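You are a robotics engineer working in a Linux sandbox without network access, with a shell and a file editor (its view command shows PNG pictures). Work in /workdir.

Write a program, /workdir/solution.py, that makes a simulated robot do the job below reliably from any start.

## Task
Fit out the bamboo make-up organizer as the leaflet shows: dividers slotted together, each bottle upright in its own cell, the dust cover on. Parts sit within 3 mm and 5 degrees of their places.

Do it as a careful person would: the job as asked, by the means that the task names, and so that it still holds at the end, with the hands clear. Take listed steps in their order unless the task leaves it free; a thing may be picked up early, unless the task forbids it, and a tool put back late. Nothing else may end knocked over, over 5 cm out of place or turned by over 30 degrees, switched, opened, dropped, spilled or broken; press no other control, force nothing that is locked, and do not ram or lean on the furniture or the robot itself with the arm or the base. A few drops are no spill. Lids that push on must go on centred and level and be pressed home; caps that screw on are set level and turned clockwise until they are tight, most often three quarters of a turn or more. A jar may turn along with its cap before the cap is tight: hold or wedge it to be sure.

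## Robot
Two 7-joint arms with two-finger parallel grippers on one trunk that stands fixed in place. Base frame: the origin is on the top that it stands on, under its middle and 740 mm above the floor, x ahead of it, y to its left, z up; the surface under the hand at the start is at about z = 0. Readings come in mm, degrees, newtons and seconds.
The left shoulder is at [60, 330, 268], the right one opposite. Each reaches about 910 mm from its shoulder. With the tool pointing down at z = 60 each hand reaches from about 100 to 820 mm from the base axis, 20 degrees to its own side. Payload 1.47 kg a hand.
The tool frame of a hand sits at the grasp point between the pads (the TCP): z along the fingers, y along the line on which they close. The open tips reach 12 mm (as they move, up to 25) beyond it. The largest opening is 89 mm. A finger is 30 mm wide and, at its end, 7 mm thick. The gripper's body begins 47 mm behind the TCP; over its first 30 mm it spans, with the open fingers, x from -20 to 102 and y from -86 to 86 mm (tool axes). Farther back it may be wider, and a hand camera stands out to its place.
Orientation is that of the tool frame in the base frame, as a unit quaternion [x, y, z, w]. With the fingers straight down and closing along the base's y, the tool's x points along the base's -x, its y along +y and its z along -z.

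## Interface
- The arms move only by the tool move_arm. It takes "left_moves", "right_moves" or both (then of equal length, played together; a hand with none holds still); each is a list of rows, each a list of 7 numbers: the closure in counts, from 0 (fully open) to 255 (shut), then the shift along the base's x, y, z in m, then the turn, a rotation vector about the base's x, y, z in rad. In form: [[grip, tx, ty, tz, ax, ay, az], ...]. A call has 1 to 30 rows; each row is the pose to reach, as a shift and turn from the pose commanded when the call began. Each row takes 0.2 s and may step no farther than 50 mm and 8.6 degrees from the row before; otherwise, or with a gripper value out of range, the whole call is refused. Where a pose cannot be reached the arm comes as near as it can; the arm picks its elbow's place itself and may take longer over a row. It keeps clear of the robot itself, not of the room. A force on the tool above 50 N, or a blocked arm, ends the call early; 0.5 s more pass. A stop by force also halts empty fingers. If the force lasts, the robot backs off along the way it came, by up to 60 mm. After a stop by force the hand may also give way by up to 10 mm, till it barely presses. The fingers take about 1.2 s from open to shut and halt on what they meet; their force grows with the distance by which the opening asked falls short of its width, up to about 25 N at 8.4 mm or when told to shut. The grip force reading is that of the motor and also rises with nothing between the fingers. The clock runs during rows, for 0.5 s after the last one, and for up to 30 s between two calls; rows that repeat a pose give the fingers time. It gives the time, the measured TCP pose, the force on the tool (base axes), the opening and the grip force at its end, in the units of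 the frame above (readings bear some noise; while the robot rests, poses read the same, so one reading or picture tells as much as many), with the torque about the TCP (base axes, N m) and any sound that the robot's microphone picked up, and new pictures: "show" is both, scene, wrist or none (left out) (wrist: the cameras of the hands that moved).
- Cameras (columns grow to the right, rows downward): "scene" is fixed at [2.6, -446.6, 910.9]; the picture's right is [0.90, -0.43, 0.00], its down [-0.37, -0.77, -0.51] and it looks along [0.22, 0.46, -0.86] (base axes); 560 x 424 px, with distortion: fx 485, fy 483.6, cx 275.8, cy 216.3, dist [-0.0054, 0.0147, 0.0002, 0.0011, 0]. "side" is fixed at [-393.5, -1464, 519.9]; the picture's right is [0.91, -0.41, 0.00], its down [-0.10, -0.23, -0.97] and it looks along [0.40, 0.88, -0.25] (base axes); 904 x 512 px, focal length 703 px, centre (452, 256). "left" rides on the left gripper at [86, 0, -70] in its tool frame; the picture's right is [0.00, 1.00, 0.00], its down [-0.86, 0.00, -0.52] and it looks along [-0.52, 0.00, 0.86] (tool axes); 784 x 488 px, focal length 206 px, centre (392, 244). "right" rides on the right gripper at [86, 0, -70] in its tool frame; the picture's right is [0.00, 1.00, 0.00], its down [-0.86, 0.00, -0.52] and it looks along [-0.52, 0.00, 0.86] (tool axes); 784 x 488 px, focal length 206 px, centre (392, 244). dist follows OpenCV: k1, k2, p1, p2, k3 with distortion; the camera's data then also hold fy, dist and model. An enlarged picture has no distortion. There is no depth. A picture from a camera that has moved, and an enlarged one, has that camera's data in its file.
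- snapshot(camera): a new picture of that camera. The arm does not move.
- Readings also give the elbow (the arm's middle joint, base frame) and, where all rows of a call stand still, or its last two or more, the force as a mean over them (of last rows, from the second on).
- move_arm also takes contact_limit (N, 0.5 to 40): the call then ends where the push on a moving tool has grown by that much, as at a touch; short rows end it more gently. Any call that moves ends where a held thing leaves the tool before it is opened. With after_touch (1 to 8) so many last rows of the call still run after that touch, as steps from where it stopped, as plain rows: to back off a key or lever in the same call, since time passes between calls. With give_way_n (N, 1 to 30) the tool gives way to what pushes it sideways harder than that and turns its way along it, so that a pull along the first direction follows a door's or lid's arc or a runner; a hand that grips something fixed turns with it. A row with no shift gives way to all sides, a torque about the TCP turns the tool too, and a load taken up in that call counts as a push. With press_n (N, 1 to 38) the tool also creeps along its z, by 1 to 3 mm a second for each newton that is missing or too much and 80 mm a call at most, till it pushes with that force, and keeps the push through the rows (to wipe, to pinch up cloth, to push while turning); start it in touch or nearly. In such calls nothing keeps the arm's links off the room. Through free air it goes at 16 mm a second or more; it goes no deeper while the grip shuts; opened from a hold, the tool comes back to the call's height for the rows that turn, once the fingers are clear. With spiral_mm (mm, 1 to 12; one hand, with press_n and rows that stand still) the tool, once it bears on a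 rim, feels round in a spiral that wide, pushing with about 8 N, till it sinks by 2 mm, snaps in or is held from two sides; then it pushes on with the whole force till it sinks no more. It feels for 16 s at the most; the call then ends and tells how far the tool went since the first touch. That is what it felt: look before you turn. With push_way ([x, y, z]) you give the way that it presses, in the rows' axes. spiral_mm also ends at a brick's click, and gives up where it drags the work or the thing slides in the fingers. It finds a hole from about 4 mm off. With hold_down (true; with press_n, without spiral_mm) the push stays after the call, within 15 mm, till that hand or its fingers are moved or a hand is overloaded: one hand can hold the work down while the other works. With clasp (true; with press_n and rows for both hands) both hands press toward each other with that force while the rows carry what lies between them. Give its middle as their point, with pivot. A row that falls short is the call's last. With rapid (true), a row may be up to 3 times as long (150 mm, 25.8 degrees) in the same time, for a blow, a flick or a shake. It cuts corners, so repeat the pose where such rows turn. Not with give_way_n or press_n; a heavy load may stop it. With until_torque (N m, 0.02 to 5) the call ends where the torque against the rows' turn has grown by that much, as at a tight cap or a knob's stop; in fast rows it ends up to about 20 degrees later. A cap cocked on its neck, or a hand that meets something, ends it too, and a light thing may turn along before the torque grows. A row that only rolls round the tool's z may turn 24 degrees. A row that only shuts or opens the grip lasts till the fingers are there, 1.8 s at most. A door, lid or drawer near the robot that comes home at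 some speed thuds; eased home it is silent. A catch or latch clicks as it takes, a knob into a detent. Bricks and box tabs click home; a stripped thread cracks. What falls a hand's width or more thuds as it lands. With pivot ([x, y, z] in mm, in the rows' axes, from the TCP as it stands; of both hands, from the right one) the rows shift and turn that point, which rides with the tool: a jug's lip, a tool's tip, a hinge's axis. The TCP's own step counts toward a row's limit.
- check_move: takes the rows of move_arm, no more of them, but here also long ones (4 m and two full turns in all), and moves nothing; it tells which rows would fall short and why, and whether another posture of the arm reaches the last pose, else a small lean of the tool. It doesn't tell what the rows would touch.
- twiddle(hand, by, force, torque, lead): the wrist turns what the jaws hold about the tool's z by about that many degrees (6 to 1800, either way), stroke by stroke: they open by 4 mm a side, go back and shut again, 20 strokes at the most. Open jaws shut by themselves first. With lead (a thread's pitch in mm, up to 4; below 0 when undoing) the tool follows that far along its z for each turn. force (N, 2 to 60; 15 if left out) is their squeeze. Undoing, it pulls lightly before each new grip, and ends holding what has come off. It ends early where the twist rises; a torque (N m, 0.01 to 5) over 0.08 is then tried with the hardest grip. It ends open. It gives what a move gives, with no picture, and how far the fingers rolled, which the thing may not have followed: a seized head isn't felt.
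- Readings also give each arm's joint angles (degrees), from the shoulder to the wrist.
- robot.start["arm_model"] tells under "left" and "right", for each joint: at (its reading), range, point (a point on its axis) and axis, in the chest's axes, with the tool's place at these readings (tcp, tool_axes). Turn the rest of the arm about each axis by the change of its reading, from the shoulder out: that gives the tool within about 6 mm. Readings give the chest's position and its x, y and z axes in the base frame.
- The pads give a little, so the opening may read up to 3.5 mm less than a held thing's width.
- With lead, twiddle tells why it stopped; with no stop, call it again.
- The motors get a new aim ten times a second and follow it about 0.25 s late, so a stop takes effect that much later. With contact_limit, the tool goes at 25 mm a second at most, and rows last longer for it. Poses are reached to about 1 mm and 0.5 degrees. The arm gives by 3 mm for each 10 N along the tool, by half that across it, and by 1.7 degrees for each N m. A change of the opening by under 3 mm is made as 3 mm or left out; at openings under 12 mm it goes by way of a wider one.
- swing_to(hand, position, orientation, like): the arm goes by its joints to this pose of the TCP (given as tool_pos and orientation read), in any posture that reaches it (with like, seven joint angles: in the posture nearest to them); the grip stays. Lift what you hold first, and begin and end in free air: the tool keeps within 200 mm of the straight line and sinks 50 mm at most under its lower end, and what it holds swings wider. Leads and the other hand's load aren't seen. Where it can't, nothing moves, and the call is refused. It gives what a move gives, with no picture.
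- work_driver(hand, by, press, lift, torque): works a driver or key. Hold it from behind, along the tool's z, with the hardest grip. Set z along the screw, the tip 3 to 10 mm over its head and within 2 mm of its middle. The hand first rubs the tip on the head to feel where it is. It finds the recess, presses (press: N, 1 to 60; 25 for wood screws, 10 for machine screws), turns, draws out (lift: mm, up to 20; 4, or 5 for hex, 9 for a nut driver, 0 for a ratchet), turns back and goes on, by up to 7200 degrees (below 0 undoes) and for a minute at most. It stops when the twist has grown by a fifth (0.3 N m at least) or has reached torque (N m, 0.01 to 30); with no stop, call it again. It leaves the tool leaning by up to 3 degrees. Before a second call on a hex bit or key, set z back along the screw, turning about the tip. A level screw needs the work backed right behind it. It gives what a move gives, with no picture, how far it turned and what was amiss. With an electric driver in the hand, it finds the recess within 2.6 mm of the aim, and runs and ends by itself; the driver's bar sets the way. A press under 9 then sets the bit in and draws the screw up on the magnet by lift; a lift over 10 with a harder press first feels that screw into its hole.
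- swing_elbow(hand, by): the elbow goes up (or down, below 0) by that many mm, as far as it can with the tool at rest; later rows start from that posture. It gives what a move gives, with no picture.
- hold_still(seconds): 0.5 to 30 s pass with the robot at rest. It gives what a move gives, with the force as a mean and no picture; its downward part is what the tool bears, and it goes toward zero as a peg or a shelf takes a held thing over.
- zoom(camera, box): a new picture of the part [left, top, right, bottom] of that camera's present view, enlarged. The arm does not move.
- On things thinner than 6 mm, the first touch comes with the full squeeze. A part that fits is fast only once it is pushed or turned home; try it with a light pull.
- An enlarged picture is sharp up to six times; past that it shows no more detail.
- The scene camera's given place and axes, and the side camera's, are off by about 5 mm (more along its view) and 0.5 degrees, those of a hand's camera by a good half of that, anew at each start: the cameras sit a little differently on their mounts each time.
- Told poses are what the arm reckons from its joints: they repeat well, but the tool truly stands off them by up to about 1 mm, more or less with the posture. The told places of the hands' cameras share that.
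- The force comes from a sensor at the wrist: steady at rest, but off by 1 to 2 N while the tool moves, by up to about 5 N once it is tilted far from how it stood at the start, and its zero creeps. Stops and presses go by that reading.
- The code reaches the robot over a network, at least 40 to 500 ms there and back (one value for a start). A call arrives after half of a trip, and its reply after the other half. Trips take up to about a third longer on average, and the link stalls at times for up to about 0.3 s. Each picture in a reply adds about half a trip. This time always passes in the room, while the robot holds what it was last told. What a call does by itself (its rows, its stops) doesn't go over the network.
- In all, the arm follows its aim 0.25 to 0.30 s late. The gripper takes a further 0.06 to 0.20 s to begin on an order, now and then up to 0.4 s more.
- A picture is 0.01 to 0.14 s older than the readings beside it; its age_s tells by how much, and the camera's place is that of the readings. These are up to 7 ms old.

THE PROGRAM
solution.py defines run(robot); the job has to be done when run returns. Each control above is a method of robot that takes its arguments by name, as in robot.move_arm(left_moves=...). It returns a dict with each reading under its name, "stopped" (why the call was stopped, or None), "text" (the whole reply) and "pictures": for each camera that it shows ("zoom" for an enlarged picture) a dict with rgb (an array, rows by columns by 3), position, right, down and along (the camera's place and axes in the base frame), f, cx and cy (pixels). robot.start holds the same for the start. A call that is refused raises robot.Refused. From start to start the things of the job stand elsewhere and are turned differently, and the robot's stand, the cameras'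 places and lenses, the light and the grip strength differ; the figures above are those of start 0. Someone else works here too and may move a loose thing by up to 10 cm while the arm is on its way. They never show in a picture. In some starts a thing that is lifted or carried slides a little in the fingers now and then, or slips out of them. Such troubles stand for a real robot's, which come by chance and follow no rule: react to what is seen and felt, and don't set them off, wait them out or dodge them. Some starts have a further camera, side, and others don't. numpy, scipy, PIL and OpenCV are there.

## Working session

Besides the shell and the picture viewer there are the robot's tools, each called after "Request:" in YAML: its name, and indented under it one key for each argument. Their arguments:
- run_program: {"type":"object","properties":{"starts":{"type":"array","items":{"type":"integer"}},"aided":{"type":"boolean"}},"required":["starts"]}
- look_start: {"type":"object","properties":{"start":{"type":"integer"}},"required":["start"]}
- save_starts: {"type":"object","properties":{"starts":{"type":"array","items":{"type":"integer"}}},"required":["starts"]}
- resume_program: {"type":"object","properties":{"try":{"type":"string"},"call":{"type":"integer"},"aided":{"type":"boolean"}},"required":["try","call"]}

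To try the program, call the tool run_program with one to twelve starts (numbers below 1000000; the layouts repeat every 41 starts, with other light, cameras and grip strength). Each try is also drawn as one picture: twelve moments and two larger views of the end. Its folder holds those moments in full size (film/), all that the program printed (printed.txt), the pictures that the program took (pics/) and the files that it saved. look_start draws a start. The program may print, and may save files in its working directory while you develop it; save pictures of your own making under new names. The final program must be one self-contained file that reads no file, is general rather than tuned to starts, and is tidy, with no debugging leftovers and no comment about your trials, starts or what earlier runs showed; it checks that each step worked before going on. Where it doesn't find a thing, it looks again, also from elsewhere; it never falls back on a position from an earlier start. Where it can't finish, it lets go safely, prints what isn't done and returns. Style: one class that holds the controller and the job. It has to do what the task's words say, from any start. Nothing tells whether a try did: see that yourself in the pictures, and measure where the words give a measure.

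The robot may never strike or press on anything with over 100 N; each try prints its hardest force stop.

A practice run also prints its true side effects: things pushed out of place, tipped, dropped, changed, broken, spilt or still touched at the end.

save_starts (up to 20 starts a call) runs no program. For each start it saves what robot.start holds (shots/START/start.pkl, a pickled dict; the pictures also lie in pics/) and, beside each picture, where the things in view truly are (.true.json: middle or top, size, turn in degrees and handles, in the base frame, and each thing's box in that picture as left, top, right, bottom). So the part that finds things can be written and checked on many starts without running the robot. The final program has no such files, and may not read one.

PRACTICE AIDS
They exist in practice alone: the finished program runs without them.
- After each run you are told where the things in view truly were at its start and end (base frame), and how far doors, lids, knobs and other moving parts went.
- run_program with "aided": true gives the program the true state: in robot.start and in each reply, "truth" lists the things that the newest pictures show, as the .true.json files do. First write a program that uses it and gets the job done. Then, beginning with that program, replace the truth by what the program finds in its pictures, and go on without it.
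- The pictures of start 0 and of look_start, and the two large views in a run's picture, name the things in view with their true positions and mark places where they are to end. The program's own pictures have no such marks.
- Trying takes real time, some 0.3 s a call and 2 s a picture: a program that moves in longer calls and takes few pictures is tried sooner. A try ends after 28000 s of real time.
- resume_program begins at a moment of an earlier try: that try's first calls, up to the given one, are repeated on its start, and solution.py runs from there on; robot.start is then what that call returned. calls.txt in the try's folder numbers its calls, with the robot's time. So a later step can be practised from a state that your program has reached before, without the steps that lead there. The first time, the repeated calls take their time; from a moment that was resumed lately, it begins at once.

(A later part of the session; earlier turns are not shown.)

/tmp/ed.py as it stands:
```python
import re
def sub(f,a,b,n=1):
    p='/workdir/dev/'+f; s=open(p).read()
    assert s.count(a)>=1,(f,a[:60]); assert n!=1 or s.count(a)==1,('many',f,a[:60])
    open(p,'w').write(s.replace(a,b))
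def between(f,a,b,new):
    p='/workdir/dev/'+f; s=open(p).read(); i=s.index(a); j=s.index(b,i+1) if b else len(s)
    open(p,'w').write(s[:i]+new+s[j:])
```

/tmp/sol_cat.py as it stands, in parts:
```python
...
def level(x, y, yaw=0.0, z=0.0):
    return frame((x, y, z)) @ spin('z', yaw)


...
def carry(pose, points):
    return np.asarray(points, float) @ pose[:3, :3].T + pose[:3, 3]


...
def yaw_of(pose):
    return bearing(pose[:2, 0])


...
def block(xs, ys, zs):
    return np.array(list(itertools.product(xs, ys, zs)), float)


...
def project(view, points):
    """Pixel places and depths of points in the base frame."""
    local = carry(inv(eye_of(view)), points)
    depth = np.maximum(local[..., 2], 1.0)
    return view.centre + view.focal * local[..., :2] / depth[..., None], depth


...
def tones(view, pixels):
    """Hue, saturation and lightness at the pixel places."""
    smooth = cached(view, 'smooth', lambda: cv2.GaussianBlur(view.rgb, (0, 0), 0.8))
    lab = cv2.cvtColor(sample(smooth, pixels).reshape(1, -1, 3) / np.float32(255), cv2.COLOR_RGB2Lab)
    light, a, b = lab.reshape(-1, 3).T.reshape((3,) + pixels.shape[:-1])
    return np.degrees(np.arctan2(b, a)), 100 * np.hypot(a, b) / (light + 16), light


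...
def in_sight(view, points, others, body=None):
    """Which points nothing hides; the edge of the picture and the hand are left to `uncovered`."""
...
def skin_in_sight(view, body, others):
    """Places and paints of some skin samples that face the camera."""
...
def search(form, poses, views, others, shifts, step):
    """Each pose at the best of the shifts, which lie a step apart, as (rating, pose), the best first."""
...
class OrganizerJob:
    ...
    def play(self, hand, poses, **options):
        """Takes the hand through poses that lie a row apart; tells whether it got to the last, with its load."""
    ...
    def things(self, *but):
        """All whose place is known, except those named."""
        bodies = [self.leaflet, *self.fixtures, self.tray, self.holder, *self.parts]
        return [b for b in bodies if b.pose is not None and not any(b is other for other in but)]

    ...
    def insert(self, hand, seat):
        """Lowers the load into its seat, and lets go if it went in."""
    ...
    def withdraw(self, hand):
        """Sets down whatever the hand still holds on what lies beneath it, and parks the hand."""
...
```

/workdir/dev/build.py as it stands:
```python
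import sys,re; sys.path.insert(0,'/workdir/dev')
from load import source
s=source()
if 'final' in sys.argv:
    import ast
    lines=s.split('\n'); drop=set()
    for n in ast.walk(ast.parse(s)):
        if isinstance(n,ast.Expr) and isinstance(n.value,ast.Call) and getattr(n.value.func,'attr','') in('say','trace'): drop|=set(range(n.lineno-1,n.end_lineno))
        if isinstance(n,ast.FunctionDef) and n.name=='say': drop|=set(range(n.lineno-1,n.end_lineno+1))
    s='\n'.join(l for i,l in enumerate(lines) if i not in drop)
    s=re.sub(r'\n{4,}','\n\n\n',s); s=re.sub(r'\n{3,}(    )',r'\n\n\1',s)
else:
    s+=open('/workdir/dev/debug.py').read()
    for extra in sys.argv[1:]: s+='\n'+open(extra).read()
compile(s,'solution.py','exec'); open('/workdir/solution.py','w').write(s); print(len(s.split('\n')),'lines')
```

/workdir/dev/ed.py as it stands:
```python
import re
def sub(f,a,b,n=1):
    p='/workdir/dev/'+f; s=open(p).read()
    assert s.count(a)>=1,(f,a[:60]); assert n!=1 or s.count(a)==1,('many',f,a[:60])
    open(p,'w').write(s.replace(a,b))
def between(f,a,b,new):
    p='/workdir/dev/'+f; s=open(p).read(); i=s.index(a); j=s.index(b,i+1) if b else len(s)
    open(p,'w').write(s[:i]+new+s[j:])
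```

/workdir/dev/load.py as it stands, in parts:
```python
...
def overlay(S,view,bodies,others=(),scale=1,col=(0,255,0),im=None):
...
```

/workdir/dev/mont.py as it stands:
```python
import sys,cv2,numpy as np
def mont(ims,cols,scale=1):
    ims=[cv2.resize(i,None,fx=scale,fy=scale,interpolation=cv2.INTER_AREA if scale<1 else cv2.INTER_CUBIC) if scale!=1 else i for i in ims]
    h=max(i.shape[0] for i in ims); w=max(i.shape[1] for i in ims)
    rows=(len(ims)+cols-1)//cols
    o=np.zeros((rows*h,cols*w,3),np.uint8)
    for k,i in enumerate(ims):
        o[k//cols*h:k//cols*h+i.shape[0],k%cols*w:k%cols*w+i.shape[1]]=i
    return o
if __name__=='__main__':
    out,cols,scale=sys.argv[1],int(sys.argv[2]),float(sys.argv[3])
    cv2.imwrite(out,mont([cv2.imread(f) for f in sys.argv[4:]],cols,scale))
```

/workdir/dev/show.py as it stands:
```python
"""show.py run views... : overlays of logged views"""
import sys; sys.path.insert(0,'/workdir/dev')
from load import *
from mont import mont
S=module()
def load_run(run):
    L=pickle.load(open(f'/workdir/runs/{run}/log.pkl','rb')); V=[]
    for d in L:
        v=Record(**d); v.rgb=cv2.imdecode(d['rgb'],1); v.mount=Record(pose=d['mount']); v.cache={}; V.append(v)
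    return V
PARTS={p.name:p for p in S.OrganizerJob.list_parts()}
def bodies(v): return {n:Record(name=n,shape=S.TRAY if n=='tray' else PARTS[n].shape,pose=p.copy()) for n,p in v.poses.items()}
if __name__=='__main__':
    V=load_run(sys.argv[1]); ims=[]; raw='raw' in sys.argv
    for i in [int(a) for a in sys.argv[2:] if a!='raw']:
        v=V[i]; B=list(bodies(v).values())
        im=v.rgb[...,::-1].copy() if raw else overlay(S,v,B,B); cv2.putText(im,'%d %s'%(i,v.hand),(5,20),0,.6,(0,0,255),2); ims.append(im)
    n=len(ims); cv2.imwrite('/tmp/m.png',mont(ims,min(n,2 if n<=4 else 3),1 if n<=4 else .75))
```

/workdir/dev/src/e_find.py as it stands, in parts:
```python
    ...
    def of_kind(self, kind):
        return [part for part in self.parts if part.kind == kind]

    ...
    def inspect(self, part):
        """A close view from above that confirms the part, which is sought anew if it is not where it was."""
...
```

```bash
cd /workdir/dev && cat > e5.py <<'EOF'
from ed import *
E='src/e_find.py'
between(E,"    def sort_foundations(self):","        for part, (_, pose) in zip(",'''    def paleness(self, part):
        """How pale a foundation's shade is, judged by its richest pixels, which are free of glare."""
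        view = self.inspect(part)
        points, paints = skin_in_sight(view, part, self.things(part))
        shoulder = carry(part.pose, block(range(-7, 8, 2), [*range(-15, -10), *range(11, 16)], [50]))
        points = np.vstack([points[paints == part.paint], shoulder[in_sight(view, shoulder, [], part)]])
        tone = np.array(tones(view, project(view, points)[0]))
        hue, saturation, light = np.median(tone[:, tone[1] >= np.percentile(tone[1], 60)], axis=1)
        self.say('tone', hue, saturation, light)
        return hue + (light - saturation) / 2

    def sort_foundations(self):
        """Tells the foundations apart by their order in paleness, which no colour cast upsets."""
        seen = [(self.paleness(part), part.pose) for part in self.of_kind('foundation')]
''')
EOF
python3 e5.py; cat > inj.py <<'EOF'

class Inj(Dev):
    dropped = set()

    def lift(self, hand):
        ok, part = super().lift(hand), hand.load
        if ok and part.name not in self.dropped and WANT(part):
            self.dropped.add(part.name)
            hand.opening = hand.width + 8
            self.play(hand, [hand.tool] * 3)
            self.play(hand, [hand.tool] * 5)
            self.fresh = part
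        return ok

    def find(self, part, views):
        if getattr(self, 'fresh', None) is part:
            self.fresh = None
            word = part.name.split()[0] if part.kind != 'cover' else 'cover'
            ts = [t for t in self.truth if word in t['name'] and part.kind in t['name']]
            self.say('landed', part.name, 'from', part.origin[:2, 3].round(), round(yaw_of(part.origin)), [(t['centre'], t['yaw'], t['tilt'], t['foot_top_z']) for t in ts])
        return super().find(part, views)

    def install(self, part):
        try:
            super().install(part)
        except RuntimeError as e:
            self.say('FAILED', e)
            if part.pose is None:
                part.pose = level(2000, 2000)
            for hand in self.hands:
                if hand.load:
                    self.withdraw(hand)

    def review(self, parts):
        pass

    def watch(self, truth):
        self.truth = truth

    def say(self, *words):
        super().say(*words)
        self.events = [e for e in self.events if 'FAILED' in e or 'SHORT' in e]

Dev = Inj
WANT = lambda part: True
EOF
cd .. && python3 dev/build.py dev/inj.py
```

```text
1767 lines
```

Request:
run_program:
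  starts: [0,42,45,46,52,60]
  aided: true

```text
start 0: the program ran to its end; ended at 1721 s after 1524 calls; force stops 0; side effects: none; picture: runs/023_start0/film.png
truly, at the start (base frame, mm): bamboo organizer middle [439.0, 53.0, 19.0], turned 101.0 degrees; long brown divider middle [134.0, 176.0, 23.0], turned -81.0 degrees; short cream divider middle [213.0, 189.0, 23.0], turned -81.0 degrees; long brown divider middle [174.0, 182.0, 23.0], turned -81.0 degrees; short cream divider middle [253.0, 195.0, 23.0], turned -81.0 degrees; brown foundation bottle middle [173.0, -283.0, 37.0], turned 122.0 degrees; beige foundation bottle middle [439.0, -215.0, 37.0], turned 117.0 degrees; cream foundation bottle middle [377.0, -198.0, 37.0], turned -18.0 degrees; purple nail lacquer bottle middle [193.0, -25.0, 35.0], turned -23.0 degrees; red nail lacquer bottle middle [358.0, -398.0, 35.0], turned -121.0 degrees; pink nail lacquer bottle middle [531.0, -105.0, 35.0], turned 45.0 degrees; green serum bottle middle [275.0, 43.0, 39.0], turned -53.0 degrees; orange serum bottle middle [342.0, -87.0, 39.0], turned 173.0 degrees; blue serum bottle middle [285.0, -257.0, 39.0], turned -107.0 degrees; clear dust cover middle [527.0, 297.0, 55.0], turned 59.0 degrees; divider holder middle [193.0, 186.0, 9.0], turned -81.0 degrees
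truly, at the end (base frame, mm): bamboo organizer middle [439.0, 53.0, 19.0], turned 101.0 degrees; long brown divider middle [127.0, 175.0, 21.0], turned -81.0 degrees; short cream divider middle [228.0, 191.0, 21.0], turned -80.0 degrees; long brown divider middle [445.0, 23.0, 23.0], turned 11.0 degrees; short cream divider middle [280.0, 197.0, 7.0], turned -83.0 degrees; brown foundation bottle middle [122.0, -227.0, 12.0], turned -51.0 degrees; beige foundation bottle middle [450.0, 5.0, 45.0], turned 101.0 degrees; cream foundation bottle middle [500.0, 14.0, 45.0], turned -80.0 degrees; purple nail lacquer bottle middle [388.0, 35.0, 43.0], turned -79.0 degrees; red nail lacquer bottle middle [441.0, 45.0, 43.0], turned -79.0 degrees; pink nail lacquer bottle middle [493.0, 55.0, 43.0], turned 101.0 degrees; green serum bottle middle [379.0, 83.0, 47.0], turned -26.0 degrees; orange serum bottle middle [432.0, 92.0, 47.0], turned -170.0 degrees; blue serum bottle middle [483.0, 103.0, 47.0], turned -72.0 degrees; clear dust cover middle [440.0, 54.0, 63.0], turned 101.0 degrees
solution.py:1280: RuntimeWarning: invalid value encountered in arcsin
  np.degrees(np.arcsin(plan.pinch[2, 0])), 'rolls', self.roll(hand, take),
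[ 318|c220|v41] FAILED no way was found to bring the long divider 2 to its place
[ 528|c368|v64] FAILED the short divider 1 would not go into its place
[ 580|c403|v70] FAILED no way was found to bring the short divider 2 to its place
[1018|c735|v116] FAILED no way was found to bring the brown foundation to its place
[1382|c1192|v169] SHORT right None [ -65.66 -101.37    6.3     1.08    6.31  -17.86] 48.00
END done 10 events 5 worst 352.9 mm 176 deg; bad: 4 cpu 134 MB 411

start 42: the program ran to its end; ended at 2103 s after 1574 calls; force stops 0; side effects: none; picture: runs/023_start42/film.png
truly, at the start (base frame, mm): bamboo organizer middle [223.0, 43.0, 19.0], turned -93.0 degrees; long brown divider middle [207.0, 240.0, 23.0], turned -95.0 degrees; short cream divider middle [286.0, 232.0, 23.0], turned -95.0 degrees; long brown divider middle [247.0, 236.0, 23.0], turned -95.0 degrees; short cream divider middle [326.0, 229.0, 23.0], turned -95.0 degrees; brown foundation bottle middle [380.0, -375.0, 37.0], turned -112.0 degrees; beige foundation bottle middle [186.0, -188.0, 37.0], turned 136.0 degrees; cream foundation bottle middle [512.0, -252.0, 37.0], turned 28.0 degrees; purple nail lacquer bottle middle [291.0, -297.0, 35.0], turned -98.0 degrees; red nail lacquer bottle middle [484.0, -40.0, 35.0], turned 89.0 degrees; pink nail lacquer bottle middle [325.0, -180.0, 35.0], turned 92.0 degrees; green serum bottle middle [341.0, -108.0, 39.0], turned 73.0 degrees; orange serum bottle middle [399.0, -8.0, 39.0], turned -95.0 degrees; blue serum bottle middle [396.0, -213.0, 39.0], turned 77.0 degrees; clear dust cover middle [573.0, 305.0, 55.0], turned 77.0 degrees; organizer leaflet middle [691.0, -103.0, 133.0], turned -87.0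 degrees
truly, at the end (base frame, mm): bamboo organizer middle [226.0, 44.0, 19.0], turned -93.0 degrees; long brown divider middle [198.0, 235.0, 28.0], turned -87.0 degrees; short cream divider middle [253.0, 42.0, 23.0], turned -93.0 degrees; long brown divider middle [228.0, 74.0, 23.0], turned -3.0 degrees; short cream divider middle [200.0, 45.0, 23.0], turned -93.0 degrees; brown foundation bottle middle [419.0, -425.0, 12.0], turned 153.0 degrees; beige foundation bottle middle [281.0, 91.0, 45.0], turned -93.0 degrees; cream foundation bottle middle [175.0, 97.0, 45.0], turned 87.0 degrees; purple nail lacquer bottle middle [279.0, 49.0, 43.0], turned -93.0 degrees; red nail lacquer bottle middle [227.0, 51.0, 43.0], turned 87.0 degrees; pink nail lacquer bottle middle [174.0, 54.0, 43.0], turned 89.0 degrees; green serum bottle middle [277.0, 0.0, 47.0], turned 105.0 degrees; orange serum bottle middle [225.0, 3.0, 47.0], turned -97.0 degrees; blue serum bottle middle [172.0, 6.0, 47.0], turned 127.0 degrees; clear dust cover middle [227.0, 44.0, 63.0], turned 87.0 degrees
[ 683|c475|v75] FAILED the long divider 2 would not go into its place
[1220|c890|v147] FAILED the beige foundation would not go into its place
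END done 12 events 2 worst 533.3 mm 90 deg; bad: ['long divider 2', 'beige foundation', 'brown foundation'] cpu 134 MB 413

start 45: the program ran to its end; ended at 2649 s after 1815 calls; force stops 0; side effects: og green was dropped, not set down; og pink was dropped, not set down; og orange was dropped, not set down; picture: runs/023_start45/film.png
truly, at the start (base frame, mm): bamboo organizer middle [334.0, 34.0, 19.0], turned -177.0 degrees; long brown divider middle [228.0, 268.0, 23.0], turned -106.0 degrees; short cream divider middle [305.0, 246.0, 23.0], turned -106.0 degrees; long brown divider middle [266.0, 257.0, 23.0], turned -106.0 degrees; short cream divider middle [343.0, 235.0, 23.0], turned -106.0 degrees; brown foundation bottle middle [157.0, -375.0, 37.0], turned -127.0 degrees; beige foundation bottle middle [207.0, -6.0, 37.0], turned 2.0 degrees; cream foundation bottle middle [551.0, -219.0, 37.0], turned -44.0 degrees; purple nail lacquer bottle middle [237.0, -103.0, 35.0], turned 93.0 degrees; red nail lacquer bottle middle [331.0, -275.0, 35.0], turned -9.0 degrees; pink nail lacquer bottle middle [474.0, -210.0, 35.0], turned -132.0 degrees; green serum bottle middle [489.0, 1.0, 39.0], turned 76.0 degrees; orange serum bottle middle [222.0, -209.0, 39.0], turned -23.0 degrees; blue serum bottle middle [407.0, -197.0, 39.0], turned -150.0 degrees; clear dust cover middle [507.0, 365.0, 55.0], turned -175.0 degrees; organizer leaflet middle [692.0, -159.0, 133.0], turned -88.0 degrees
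truly, at the end (base frame, mm): bamboo organizer middle [334.0, 34.0, 19.0], turned -176.0 degrees; long brown divider middle [223.0, 274.0, 23.0], turned -106.0 degrees; short cream divider middle [336.0, 7.0, 23.0], turned -177.0 degrees; long brown divider middle [365.0, 35.0, 23.0], turned 94.0 degrees; short cream divider middle [333.0, 60.0, 23.0], turned -177.0 degrees; brown foundation bottle middle [388.0, -17.0, 45.0], turned -178.0 degrees; beige foundation bottle middle [384.0, 37.0, 45.0], turned 3.0 degrees; cream foundation bottle middle [380.0, 90.0, 45.0], turned 4.0 degrees; purple nail lacquer bottle middle [343.0, -19.0, 43.0], turned 108.0 degrees; red nail lacquer bottle middle [343.0, 35.0, 43.0], turned 3.0 degrees; pink nail lacquer bottle middle [340.0, 87.0, 43.0], turned 4.0 degrees; green serum bottle middle [297.0, -21.0, 47.0], turned -103.0 degrees; orange serum bottle middle [293.0, 31.0, 47.0], turned -65.0 degrees; blue serum bottle middle [290.0, 84.0, 47.0], turned -120.0 degrees; clear dust cover middle [335.0, 33.0, 63.0], turned -176.0 degrees
solution.py:1280: RuntimeWarning: invalid value encountered in arcsin
  np.degrees(np.arcsin(plan.pinch[2, 0])), 'rolls', self.roll(hand, take),
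[ 644|c391|v66] FAILED the long divider 2 would not go into its place
[1598|c1063|v195] SHORT right stopped in row 4 (right hand): the force on the tool changed
[1613|c1076|v200] SHORT right stopped in row 4 (right hand): the force on the tool changed
[1628|c1089|v205] SHORT right stopped in row 4 (right hand): the force on the tool changed
[1711|c1141|v213] SHORT left stopped in row 4 (left hand): the force on the tool changed b
[1726|c1154|v218] SHORT left stopped in row 4 (left hand): the force on the tool changed b
END done 12 events 13 worst 45.5 mm 76 deg; bad: ['long divider 2', 'purple lacquer'] cpu 128 MB 414

start 46: the program ran to its end; ended at 2941 s after 2061 calls; force stops 0; side effects: none; picture: runs/023_start46/film.png
truly, at the start (base frame, mm): bamboo organizer middle [471.0, -99.0, 19.0], turned -6.0 degrees; long brown divider middle [214.0, 131.0, 23.0], turned -127.0 degrees; short cream divider middle [278.0, 82.0, 23.0], turned -127.0 degrees; long brown divider middle [246.0, 107.0, 23.0], turned -127.0 degrees; short cream divider middle [310.0, 58.0, 23.0], turned -127.0 degrees; brown foundation bottle middle [119.0, -214.0, 37.0], turned -113.0 degrees; beige foundation bottle middle [392.0, -253.0, 37.0], turned -84.0 degrees; cream foundation bottle middle [511.0, -313.0, 37.0], turned -25.0 degrees; purple nail lacquer bottle middle [279.0, -47.0, 35.0], turned 43.0 degrees; red nail lacquer bottle middle [283.0, -221.0, 35.0], turned 161.0 degrees; pink nail lacquer bottle middle [315.0, -352.0, 35.0], turned 166.0 degrees; green serum bottle middle [135.0, -445.0, 39.0], turned -62.0 degrees; orange serum bottle middle [150.0, -46.0, 39.0], turned -39.0 degrees; blue serum bottle middle [431.0, -357.0, 39.0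], turned -153.0 degrees; clear dust cover middle [566.0, 190.0, 55.0], turned 173.0 degrees; organizer leaflet middle [677.0, -270.0, 133.0], turned -90.0 degrees
truly, at the end (base frame, mm): bamboo organizer middle [467.0, -100.0, 19.0], turned -6.0 degrees; long brown divider middle [482.0, -102.0, 23.0], turned 84.0 degrees; short cream divider middle [272.0, 74.0, 23.0], turned -127.0 degrees; long brown divider middle [437.0, -97.0, 23.0], turned -96.0 degrees; short cream divider middle [465.0, -126.0, 23.0], turned -6.0 degrees; brown foundation bottle middle [500.0, -281.0, 12.0], turned -113.0 degrees; beige foundation bottle middle [418.0, -94.0, 45.0], turned -5.0 degrees; cream foundation bottle middle [413.0, -147.0, 45.0], turned -6.0 degrees; purple nail lacquer bottle middle [465.0, -46.0, 43.0], turned -6.0 degrees; red nail lacquer bottle middle [459.0, -100.0, 43.0], turned 174.0 degrees; pink nail lacquer bottle middle [455.0, -152.0, 43.0], turned -6.0 degrees; green serum bottle middle [169.0, -401.0, 19.0], turned -38.0 degrees; orange serum bottle middle [508.0, -104.0, 47.0], turned -124.0 degrees; blue serum bottle middle [502.0, -157.0, 47.0], turned -58.0 degrees; clear dust cover middle [467.0, -100.0, 63.0], turned 174.0 degrees
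solution.py:1280: RuntimeWarning: invalid value encountered in arcsin
  np.degrees(np.arcsin(plan.pinch[2, 0])), 'rolls', self.roll(hand, take),
[ 555|c327|v55] FAILED the long divider 1 would not go into its place
[1397|c920|v135] SHORT right stopped in row 12 (right hand): the force on the tool changed
[1408|c929|v138] SHORT right stopped in row 12 (right hand): the force on the tool changed
[1418|c938|v141] SHORT right stopped in row 12 (right hand): the force on the tool changed
[1428|c944|v142] SHORT right stopped in row 15 (right hand): the force on the tool changed
[1510|c1003|v151] FAILED the short divider 2 would not go into its place
END done 10 events 8 worst 490.8 mm 91 deg; bad: ['short divider 2', 'brown foundation', 'green serum'] cpu 147 MB 404

start 52: the program ran to its end; ended at 1451 s after 1087 calls; force stops 0; side effects: none; picture: runs/023_start52/film.png
truly, at the start (base frame, mm): bamboo organizer middle [226.0, -46.0, 19.0], turned -160.0 degrees; long brown divider middle [245.0, 183.0, 23.0], turned -70.0 degrees; short cream divider middle [321.0, 210.0, 23.0], turned -70.0 degrees; long brown divider middle [283.0, 196.0, 23.0], turned -70.0 degrees; short cream divider middle [358.0, 223.0, 23.0], turned -70.0 degrees; brown foundation bottle middle [51.0, -221.0, 37.0], turned -9.0 degrees; beige foundation bottle middle [379.0, -212.0, 37.0], turned -160.0 degrees; cream foundation bottle middle [286.0, -224.0, 37.0], turned -113.0 degrees; purple nail lacquer bottle middle [236.0, -415.0, 35.0], turned 24.0 degrees; red nail lacquer bottle middle [425.0, -29.0, 35.0], turned -81.0 degrees; pink nail lacquer bottle middle [223.0, -265.0, 35.0], turned -129.0 degrees; green serum bottle middle [377.0, -311.0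, 39.0], turned -165.0 degrees; orange serum bottle middle [186.0, -334.0, 39.0], turned 98.0 degrees; blue serum bottle middle [142.0, -404.0, 39.0], turned 148.0 degrees; clear dust cover middle [539.0, 226.0, 55.0], turned -63.0 degrees; divider holder middle [302.0, 203.0, 9.0], turned -70.0 degrees
truly, at the end (base frame, mm): bamboo organizer middle [225.0, -46.0, 19.0], turned -160.0 degrees; long brown divider middle [246.0, 183.0, 23.0], turned -70.0 degrees; short cream divider middle [234.0, -71.0, 23.0], turned -159.0 degrees; long brown divider middle [279.0, 191.0, 29.0], turned -70.0 degrees; short cream divider middle [216.0, -21.0, 23.0], turned -159.0 degrees; brown foundation bottle middle [290.0, -77.0, 45.0], turned 20.0 degrees; beige foundation bottle middle [270.0, -29.0, 45.0], turned 20.0 degrees; cream foundation bottle middle [253.0, 21.0, 45.0], turned -160.0 degrees; purple nail lacquer bottle middle [252.0, -93.0, 43.0], turned 21.0 degrees; red nail lacquer bottle middle [234.0, -43.0, 43.0], turned -159.0 degrees; pink nail lacquer bottle middle [214.0, 6.0, 43.0], turned -161.0 degrees; green serum bottle middle [205.0, -110.0, 47.0], turned -101.0 degrees; orange serum bottle middle [186.0, -61.0, 47.0], turned 108.0 degrees; blue serum bottle middle [89.0, -439.0, 19.0], turned 124.0 degrees; clear dust cover middle [224.0, -45.0, 63.0], turned -160.0 degrees
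solution.py:1280: RuntimeWarning: invalid value encountered in arcsin
  np.degrees(np.arcsin(plan.pinch[2, 0])), 'rolls', self.roll(hand, take),
[ 218|c111|v25] FAILED no way was found to bring the long divider 1 to its place
[ 232|c113|v25] FAILED no way was found to bring the long divider 2 to its place
[ 780|c530|v95] SHORT right stopped in row 4 (right hand): the force on the tool changed b
[1117|c821|v163] FAILED no way was found to bring the blue serum to its place
END done 11 events 4 worst 436.3 mm 91 deg; bad: ['long divider 1', 'long divider 2', 'blue serum'] cpu 136 MB 421

start 60: the program ran to its end; ended at 2043 s after 1602 calls; force stops 0; side effects: none; picture: runs/023_start60/film.png
truly, at the start (base frame, mm): bamboo organizer middle [371.0, 41.0, 19.0], turned -84.0 degrees; long brown divider middle [197.0, 237.0, 23.0], turned -98.0 degrees; short cream divider middle [276.0, 225.0, 23.0], turned -98.0 degrees; long brown divider middle [237.0, 231.0, 23.0], turned -98.0 degrees; short cream divider middle [316.0, 220.0, 23.0], turned -98.0 degrees; brown foundation bottle middle [281.0, -344.0, 37.0], turned 8.0 degrees; beige foundation bottle middle [492.0, -173.0, 37.0], turned 88.0 degrees; cream foundation bottle middle [337.0, -355.0, 37.0], turned -101.0 degrees; purple nail lacquer bottle middle [338.0, -430.0, 35.0], turned -153.0 degrees; red nail lacquer bottle middle [267.0, -225.0, 35.0], turned -7.0 degrees; pink nail lacquer bottle middle [470.0, -103.0, 35.0], turned -177.0 degrees; green serum bottle middle [274.0, -119.0, 39.0], turned 42.0 degrees; orange serum bottle middle [78.0, -215.0, 39.0], turned -30.0 degrees; blue serum bottle middle [396.0, -128.0, 39.0], turned -18.0 degrees; clear dust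 cover middle [568.0, 306.0, 55.0], turned 35.0 degrees; divider holder middle [257.0, 228.0, 9.0], turned -98.0 degrees
truly, at the end (base frame, mm): bamboo organizer middle [371.0, 44.0, 19.0], turned -85.0 degrees; long brown divider middle [199.0, 236.0, 23.0], turned -98.0 degrees; short cream divider middle [300.0, 224.0, 21.0], turned -96.0 degrees; long brown divider middle [368.0, 74.0, 23.0], turned -175.0 degrees; short cream divider middle [344.0, 42.0, 23.0], turned -85.0 degrees; brown foundation bottle middle [420.0, 98.0, 45.0], turned 93.0 degrees; beige foundation bottle middle [368.0, 93.0, 45.0], turned 95.0 degrees; cream foundation bottle middle [314.0, 87.0, 45.0], turned -85.0 degrees; purple nail lacquer bottle middle [423.0, 57.0, 43.0], turned -85.0 degrees; red nail lacquer bottle middle [370.0, 52.0, 43.0], turned 95.0 degrees; pink nail lacquer bottle middle [317.0, 46.0, 43.0], turned -85.0 degrees; green serum bottle middle [427.0, 8.0, 47.0], turned 27.0 degrees; orange serum bottle middle [375.0, 4.0, 47.0], turned -38.0 degrees; blue serum bottle middle [321.0, -1.0, 47.0], turned -5.0 degrees; clear dust cover middle [371.0, 44.0, 63.0], turned 95.0 degrees
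solution.py:1280: RuntimeWarning: invalid value encountered in arcsin
  np.degrees(np.arcsin(plan.pinch[2, 0])), 'rolls', self.roll(hand, take),
[ 590|c400|v67] FAILED no way was found to bring the long divider 2 to its place
[ 810|c574|v94] FAILED no way was found to bring the short divider 2 to its place
[1351|c1028|v154] SHORT right stopped in row 12 (right hand): the force on the tool change
[1364|c1041|v159] SHORT right stopped in row 2 (right hand): the force on the tool changed
[1377|c1054|v164] SHORT right stopped in row 2 (right hand): the force on the tool changed
END done 12 events 5 worst 53.6 mm 2 deg; bad: ['long divider 2', 'short divider 2'] cpu 132 MB 414
```

```bash
cd /workdir; python3 - <<'EOF'
import re,glob,ast
for f in sorted(glob.glob('runs/023_*/log.txt')):
    L=open(f).read().split('\n'); print(f[5:16])
    idx=[i for i,l in enumerate(L) if '] landed' in l]+[len(L)]
    for a,b in zip(idx,idx[1:]):
        l=L[a]; m=re.search(r'v(\d+)\] landed (.*) from \[(.*?)\] (\S+) (\[.*)',l)
        o=[float(x) for x in m.group(3).split()]; ts=ast.literal_eval(m.group(5))
        odd=[t for t in ts if t[2]>2 or 'divider' not in m.group(2)] or sorted(ts,key=lambda t:(t[0][0]-o[0])**2+(t[0][1]-o[1])**2)[:1]
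        t=min(odd,key=lambda t:(t[0][0]-o[0])**2+(t[0][1]-o[1])**2) if odd else None
        seg=L[a:b]; fail=any('FAILED' in s and m.group(2) in s for s in seg)
        fs=[float(re.search(r'find \D+\d? ?(0\.\d+)',s).group(1)) for s in seg if '] find '+m.group(2) in s]
        if t and (t[2]>2 or fail or 'divider' in m.group(2)):
            print('  v%-3s %-17s d=(%4d,%4d) z%2d tilt %2d %s %s finds %s'%(m.group(1),m.group(2),t[0][0]-o[0],t[0][1]-o[1],t[0][2],t[2],[int(x) for x in t[3]],'FAIL' if fail else 'ok  ',fs[:5]))
EOF
```

```text
023_start0/
  v24  long divider 1    d=(   0,   5) z23 tilt  0 [8, 38] ok   finds [0.64]
  v40  long divider 2    d=(  -7,  -2) z21 tilt 90 [18, 23] FAIL finds [0.59]
  v45  short divider 1   d=(  28,   2) z 7 tilt 108 [0, 14] FAIL finds [0.72]
  v68  short divider 2   d=(  17,   2) z21 tilt 90 [18, 23] FAIL finds [0.6]
  v74  cream foundation  d=(  25,  49) z20 tilt 90 [0, 39] ok   finds [0.76]
  v91  beige foundation  d=(  50,  46) z12 tilt 90 [0, 24] ok   finds [0.54, 0.49, 0.56]
  v115 brown foundation  d=( -50,  57) z12 tilt 90 [0, 24] FAIL finds [0.56]
  v165 blue serum        d=(  52,  19) z19 tilt 91 [-8, 47] ok   finds [0.76]
023_start42
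  v24  long divider 1    d=(   0,   0) z23 tilt  0 [8, 38] ok   finds [0.7]
  v38  long divider 2    d=(  -4,  -5) z28 tilt  8 [3, 54] FAIL finds [0.65]
  v79  short divider 1   d=(   0,   0) z23 tilt  0 [8, 38] ok   finds [0.62]
  v93  short divider 2   d=(   1,   1) z23 tilt  0 [8, 38] ok   finds [0.7]
  v107 cream foundation  d=( -15,  50) z20 tilt 90 [0, 39] ok   finds [0.86]
  v124 beige foundation  d=(  41, -56) z12 tilt 90 [0, 24] FAIL finds [0.57]
  v151 brown foundation  d=(  39, -49) z12 tilt 90 [0, 24] ok   finds [0.55, 0.46, 0.52]
  v171 pink lacquer      d=(  56,  -1) z20 tilt 90 [0, 39] ok   finds [0.83]
023_start45
  v24  long divider 1    d=(  -1,   0) z23 tilt  0 [8, 38] ok   finds [0.72]
  v41  long divider 2    d=(   0,   6) z28 tilt 10 [3, 53] FAIL finds [0.69]
  v70  short divider 1   d=(  -1,   0) z23 tilt  0 [8, 38] ok   finds [0.63]
  v88  short divider 2   d=(  -1,  -1) z23 tilt  0 [8, 38] ok   finds [0.66]
  v102 cream foundation  d=( -24, -53) z20 tilt 90 [0, 39] ok   finds [0.77]
  v133 brown foundation  d=(  38,  53) z12 tilt 90 [0, 24] ok   finds [0.56]
  v152 pink lacquer      d=(  41, -36) z20 tilt 90 [0, 39] ok   finds [0.78]
  v186 purple lacquer    d=(  -1,   0) z35 tilt  0 [0, 70] FAIL finds [0.6]
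  v308 orange serum      d=( -44,  39) z19 tilt 91 [-6, 45] ok   finds [0.67]
  v325 green serum       d=( -42,  34) z19 tilt 91 [-7, 46] ok   finds [0.7]
023_start46
  v24  long divider 1    d=(  -1,   0) z23 tilt  0 [8, 38] FAIL finds [0.62]
  v59  long divider 2    d=(  -3,  -5) z28 tilt  8 [2, 53] ok   finds [0.64]
  v91  short divider 1   d=(  -2,  -1) z23 tilt  0 [8, 38] ok   finds [0.68]
  v107 short divider 2   d=(   0,   0) z23 tilt  0 [8, 38] FAIL finds [0.64]
  v183 brown foundation  d=( 101, -59) z12 tilt 90 [0, 24] FAIL finds [0.59]
  v270 blue serum        d=( -17, -62) z19 tilt 91 [-8, 47] ok   finds [0.71]
  v287 orange serum      d=( -54,  13) z19 tilt 91 [-7, 46] ok   finds [0.7]
  v307 green serum       d=(  34,  44) z19 tilt 91 [-6, 44] FAIL finds [0.67]
023_start52
  v24  long divider 1    d=(  -5,  -7) z29 tilt 28 [15, 44] FAIL finds [0.57]
  v29  short divider 1   d=(  -3,   0) z23 tilt  0 [8, 38] ok   finds [0.71]
  v43  short divider 2   d=(  -1,   0) z23 tilt  0 [8, 38] ok   finds [0.7]
  v79  beige foundation  d=(  -4, 236) z12 tilt 90 [0, 24] ok   finds [0.5, 0.5, 0.64]
  v162 blue serum        d=( -53, -35) z19 tilt 91 [-6, 44] FAIL finds [0.66]
  v167 orange serum      d=(   3, -53) z19 tilt 91 [-1, 39] ok   finds [0.73]
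023_start60
  v24  long divider 1    d=(   0,   0) z23 tilt  0 [8, 38] ok   finds [0.67]
  v41  long divider 2    d=(   1,   4) z28 tilt  9 [3, 54] FAIL finds [0.65, 0.47, 0.55, 0.52]
  v71  short divider 1   d=(   1,   4) z28 tilt 10 [5, 52] ok   finds [0.53]
  v93  short divider 2   d=(  22,  -1) z21 tilt 90 [18, 23] FAIL finds [0.65]
  v98  cream foundation  d=(  50, -18) z20 tilt 90 [0, 39] ok   finds [0.87]
  v132 brown foundation  d=(  41,   8) z12 tilt 90 [0, 24] ok   finds [0.44, 0.53]
```

```bash
cd /workdir && seg(){ awk -v a="$2" -v b="$3" '{match($0,/\|v[0-9]+\]/); v=substr($0,RSTART+2,RLENGTH-3)+0; if(v>=a&&v<=b)print}' runs/$1/log.txt | grep -v "spot \[\|slid?\|\] tray \|hook" | sed 's/^\[ *[0-9]*|c[0-9]*|/[/' | cut -c1-${4:-150}; }; declare -f seg > dev/seg.sh; echo 46-long1; seg 023_start46 24 55 | grep -v "check:" | head -48; echo 46-short2; seg 023_start46 107 140 | grep -v check: | head -30
```

```text
46-long1
[v24] landed long divider 1 from [247. 106.] -127 [([214.0, 131.0, 23.0], -127.0, 0, [8.0, 38.0]), ([246.0, 106.0, 23.0], -127.0, 0, [8.0, 38.0])]
[v24] find long divider 1 0.62 [246.09 106.58   8.     0.     0.    52.59]
[v25] recheck long divider 1 0.64 [-0.36 -0.52  0.01]
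[v25] plan long divider 1 right spot 0.00 tilt 0.00 rolls -14.27 52.32 room 13.00 12.50
[v26] recheck long divider 1 0.72 [-4.72 -0.42 -0.21]
[v27] recheck long divider 1 0.69 [-8.58  0.02  0.  ]
[v27] not gripped None
[v27] NOT PICKED long divider 1
[v27] plan long divider 1 left spot -0.00 tilt 0.00 rolls -74.85 -47.86 room 13.00 12.50
[v28] recheck long divider 1 0.62 [5.59 0.55 0.14]
[v29] recheck long divider 1 0.70 [ 8.02 -0.17  0.09]
[v30] recheck long divider 1 0.73 [ 8.08  0.18 -0.05]
[v31] recheck long divider 1 0.73 [-8.03  0.03  0.08]
[v31] not gripped None
[v31] NOT PICKED long divider 1
[v31] plan long divider 1 left spot 0.00 tilt 0.00 rolls 102.85 -47.86 room 12.98 12.50
[v32] recheck long divider 1 0.76 [-0.28  0.2  -0.01]
[v33] recheck long divider 1 0.67 [-5.63 -0.09 -0.02]
[v33] not gripped None
[v33] NOT PICKED long divider 1
[v33] plan long divider 1 right spot 0.00 tilt 0.00 rolls -14.44 52.32 room 12.89 12.50
[v34] recheck long divider 1 0.75 [ 4.64 -0.79 -0.24]
[v35] recheck long divider 1 0.67 [-5.86  0.42  0.05]
[v35] not gripped None
[v35] NOT PICKED long divider 1
[v35] plan long divider 1 left spot -0.00 tilt 0.00 rolls -76.02 -47.86 room 13.00 12.50
[v36] recheck long divider 1 0.70 [7.1  0.17 0.15]
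[v37] recheck long divider 1 0.70 [ 6.43  0.06 -0.  ]
[v38] recheck long divider 1 0.73 [ 1.83 -0.    0.03]
[v39] recheck long divider 1 0.66 [-1.07  0.17 -0.03]
[v39] grip 4.80 [ 48. -12.   0. 165.  -0.  26. -78.]
[v40] load 0.54 [ 3.05  0.04 -0.09  0.01  0.18  0.23]
[v40] SLIDE long divider 1 [ 5.66 -0.07  0.26] tilt 0 yaw 0.51
[v40] LOADOFF [ 5.66 -0.07  0.26] yaw 0.51 tilt 0 gap 4.80
[v42] load 0.43 [ 0.38  0.16  0.01  0.09 -0.04 -0.27]
[v42] SLIDE long divider 1 [6.25 0.09 0.23] tilt 1 yaw 0.55
[v42] LOADOFF [ 5.89 -0.02  0.22] yaw 0.28 tilt 1 gap 4.80
[v44] load 0.45 [ 0.48 -0.44  0.02 -0.07 -0.04  0.08]
[v44] SLIDE long divider 1 [ 5.81  0.37 -0.83] tilt 0 yaw 0.55
[v44] LOADOFF [ 4.98  0.67 -0.86] yaw 0.36 tilt 0 gap 4.80
[v44] EASE left 29.3 29.3:-1.0,0.2,2.1 29.0:-1.2,0.3,3.7 28.9:-0.9,0.3,3.6 28.9:1.0,-0.0,2.8 29.0:1.1,0.1,3.0 29.0:1.0,-0.0,2.9
[v44] NOT PLACED True None 37.36
[v44] PUT BACK long divider 1
[v44] ease left -0.1 -0.1:0.3,0.3,2.3 -0.1:-0.5,3.0,9.3
[v44] plan long divider 1 right spot -46.00 tilt 0.00 rolls -15.97 57.33 room 12.87 12.50
[v45] recheck long divider 1 0.69 [ 3.47 -0.02 -0.01]
[v46] recheck long divider 1 0.75 [10.9  -0.34 -0.07]
[v46] not gripped None
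46-short2
[v107] landed short divider 2 from [278.  82.] -128 [([278.0, 82.0, 23.0], -128.0, 0, [8.0, 38.0]), ([465.0, -126.0, 23.0], -7.0, 0, [8.0, 38.0])]
[v107] find short divider 2 0.64 [278.23  82.48   8.     0.     0.    52.44]
[v108] recheck short divider 2 0.69 [-0.1   0.08  0.02]
[v108] plan short divider 2 right spot -8.00 tilt 0.00 rolls -9.84 -39.21 room 13.00 4.57
[v109] recheck short divider 2 0.86 [-1.18 -0.58 -0.08]
[v110] recheck short divider 2 0.81 [0.29 0.22 0.05]
[v110] grip 4.80 [ 18.  22.  43. 130. -25.  36.  28.]
[v111] load 0.65 [-0.   -0.06  0.    0.05  0.06 -0.2 ]
[v111]   true load [ 0.7  -0.13 -0.28] yaw 0.34 tilt 0 gap 4.80
[v113] load 0.68 [ 0.39 -0.22  0.02 -0.2  -0.12  0.13]
[v113]   true load [-0.17 -0.75  1.25] yaw -0.18 tilt 2 gap 4.80
[v115] load 0.69 [-0.11  0.06  0.01 -0.04 -0.06  0.04]
[v115]   true load [ 0.13 -0.73  0.49] yaw -0.03 tilt 2 gap 4.80
[v115] EASE left 16.4 16.5:-0.4,0.5,2.7 16.5:-0.3,0.4,2.7 16.5:-0.4,0.5,2.6 16.5:-0.2,0.2,2.6 16.4:-1.7,1.4,4.8
[v115] NOT PLACED True None 24.37
[v115] PUT BACK short divider 2
[v115] ease left 1.6 2.4:-1.5,0.2,3.1 2.4:-1.2,0.1,2.9 2.4:-0.9,0.2,2.8 1.6:-2.0,0.2,4.3 1.6:-1.1,-0.1,3.2
[v115] plan short divider 2 left spot -8.00 tilt 0.00 rolls 103.04 38.19 room 14.12 4.57
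[v116] recheck short divider 2 0.87 [0.44 0.66 0.29]
[v117] recheck short divider 2 0.83 [ 0.46 -0.01 -0.09]
[v117] grip 4.80 [ 11.  -5.  41. 157.   6.  28.  99.]
[v118] load 0.74 [ 0.21  0.02  0.    0.13 -0.01 -0.06]
[v118]   true load [-0.75 -0.14  1.46] yaw 0.07 tilt 0 gap 4.80
[v120] load 0.77 [-0.15 -0.33  0.01  0.05 -0.04  0.04]
[v120]   true load [-0.4   0.26  1.92] yaw -0.02 tilt 0 gap 4.80
[v122] load 0.79 [ 0.03 -0.01  0.01 -0.08  0.04  0.05]
[v122]   true load [-0.78  0.06  1.8 ] yaw 0.02 tilt 0 gap 4.80
[v122] EASE left 16.1 16.1:-0.8,-0.8,3.4 16.1:0.9,0.8,2.2 16.1:-0.4,-0.3,4.8 16.1:-0.4,-0.2,4.8 16.1:-0.1,-0.1,4.7 16.1:-0.2,0.0,4.6
[v122] NOT PLACED True None 24.12
[v122] PUT BACK short divider 2
```

```bash
cd /workdir && python3 - <<'EOF'
import re,glob
for f in sorted(glob.glob('runs/023_*/log.txt')):
    L=[l for l in open(f) if 'check:' not in l]; seen=set(); out=[]
    for i,l in enumerate(L):
        m=re.search(r'\] plan (\w+ divider \d) (\w+) spot +(\S+) tilt (\S+)',l)
        if m: cur=m
        if '] grip' in l and 'divider' in L[i-1] and cur.group(1) not in seen:
            seen.add(cur.group(1))
            g=lambda s: float(re.search(r'\[ *(-?[\d.]+)',s[s.index(']')+1:]).group(1))
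            tl=[s for s in L[i+1:i+4] if 'true load' in s or 'LOADOFF' in s]
            out.append('%s%s t%3.0f hov %4.1f last %4.1f load %4.1f true %4.1f'%(cur.group(1)[0],cur.group(1)[-1],float(cur.group(4)),g(L[i-2]),g(L[i-1]),g(L[i+1]),g(tl[0])))
    print(f[9:16],*out,sep='\n    ')
EOF
python3 - <<'EOF'
import sys; sys.path.insert(0,'/workdir/dev')
from show import *
V=load_run('023_start46'); ims=[]
for i in (25,26,27,39,40,42):
    v=V[i]; B=bodies(v); im=overlay(S,v,[B['long divider 1']],[]); cv2.putText(im,'%d'%i,(5,20),0,.6,(0,0,255),2); ims.append(im)
cv2.imwrite('/tmp/m.png',mont(ims,3,.75))
EOF
```

```text
start0/
    l1 t-12 hov -0.1 last -0.2 load -1.2 true  2.2
    l2 t-12 hov -0.5 last -0.0 load  0.8 true  0.8
    s1 t  0 hov  0.7 last  0.0 load  0.4 true -0.5
    s2 t  0 hov -0.5 last -0.4 load -0.1 true  0.2
start42
    l1 t  0 hov  0.3 last  0.2 load -0.2 true  0.3
    l2 t-12 hov -0.4 last  0.1 load  0.8 true  0.1
    s1 t  0 hov  0.4 last -0.2 load -0.2 true  0.8
    s2 t  0 hov -0.1 last  0.1 load  0.5 true  0.2
start45
    l1 t  0 hov  1.1 last -0.0 load -0.2 true  0.5
    l2 t-12 hov -0.2 last  0.5 load  0.9 true -0.6
    s1 t  0 hov -0.5 last  0.4 load -0.1 true -0.3
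    s2 t  0 hov -0.3 last  0.1 load  0.5 true -1.0
start46
    l1 t  0 hov  0.5 last -0.2 load  0.2 true -0.1
    l2 t  0 hov  0.3 last -0.0 load  0.3 true  0.9
    s1 t  0 hov -0.9 last -0.1 load -1.4 true  1.8
    s2 t  0 hov  0.1 last  0.0 load  0.7 true -0.1
start52
    l1 t  0 hov  0.5 last  0.2 load -0.2 true  0.1
    s1 t  0 hov -0.7 last  0.5 load  0.3 true -0.8
    s2 t  0 hov -0.2 last  0.3 load  0.3 true -0.8
start60
    l1 t  0 hov  0.3 last  0.3 load  0.6 true -0.1
    l2 t-12 hov -0.6 last  0.4 load  0.4 true -0.3
    s1 t  0 hov  0.1 last -0.1 load  0.3 true -0.5
    s2 t  0 hov -0.4 last  0.1 load  0.5 true -0.8
```

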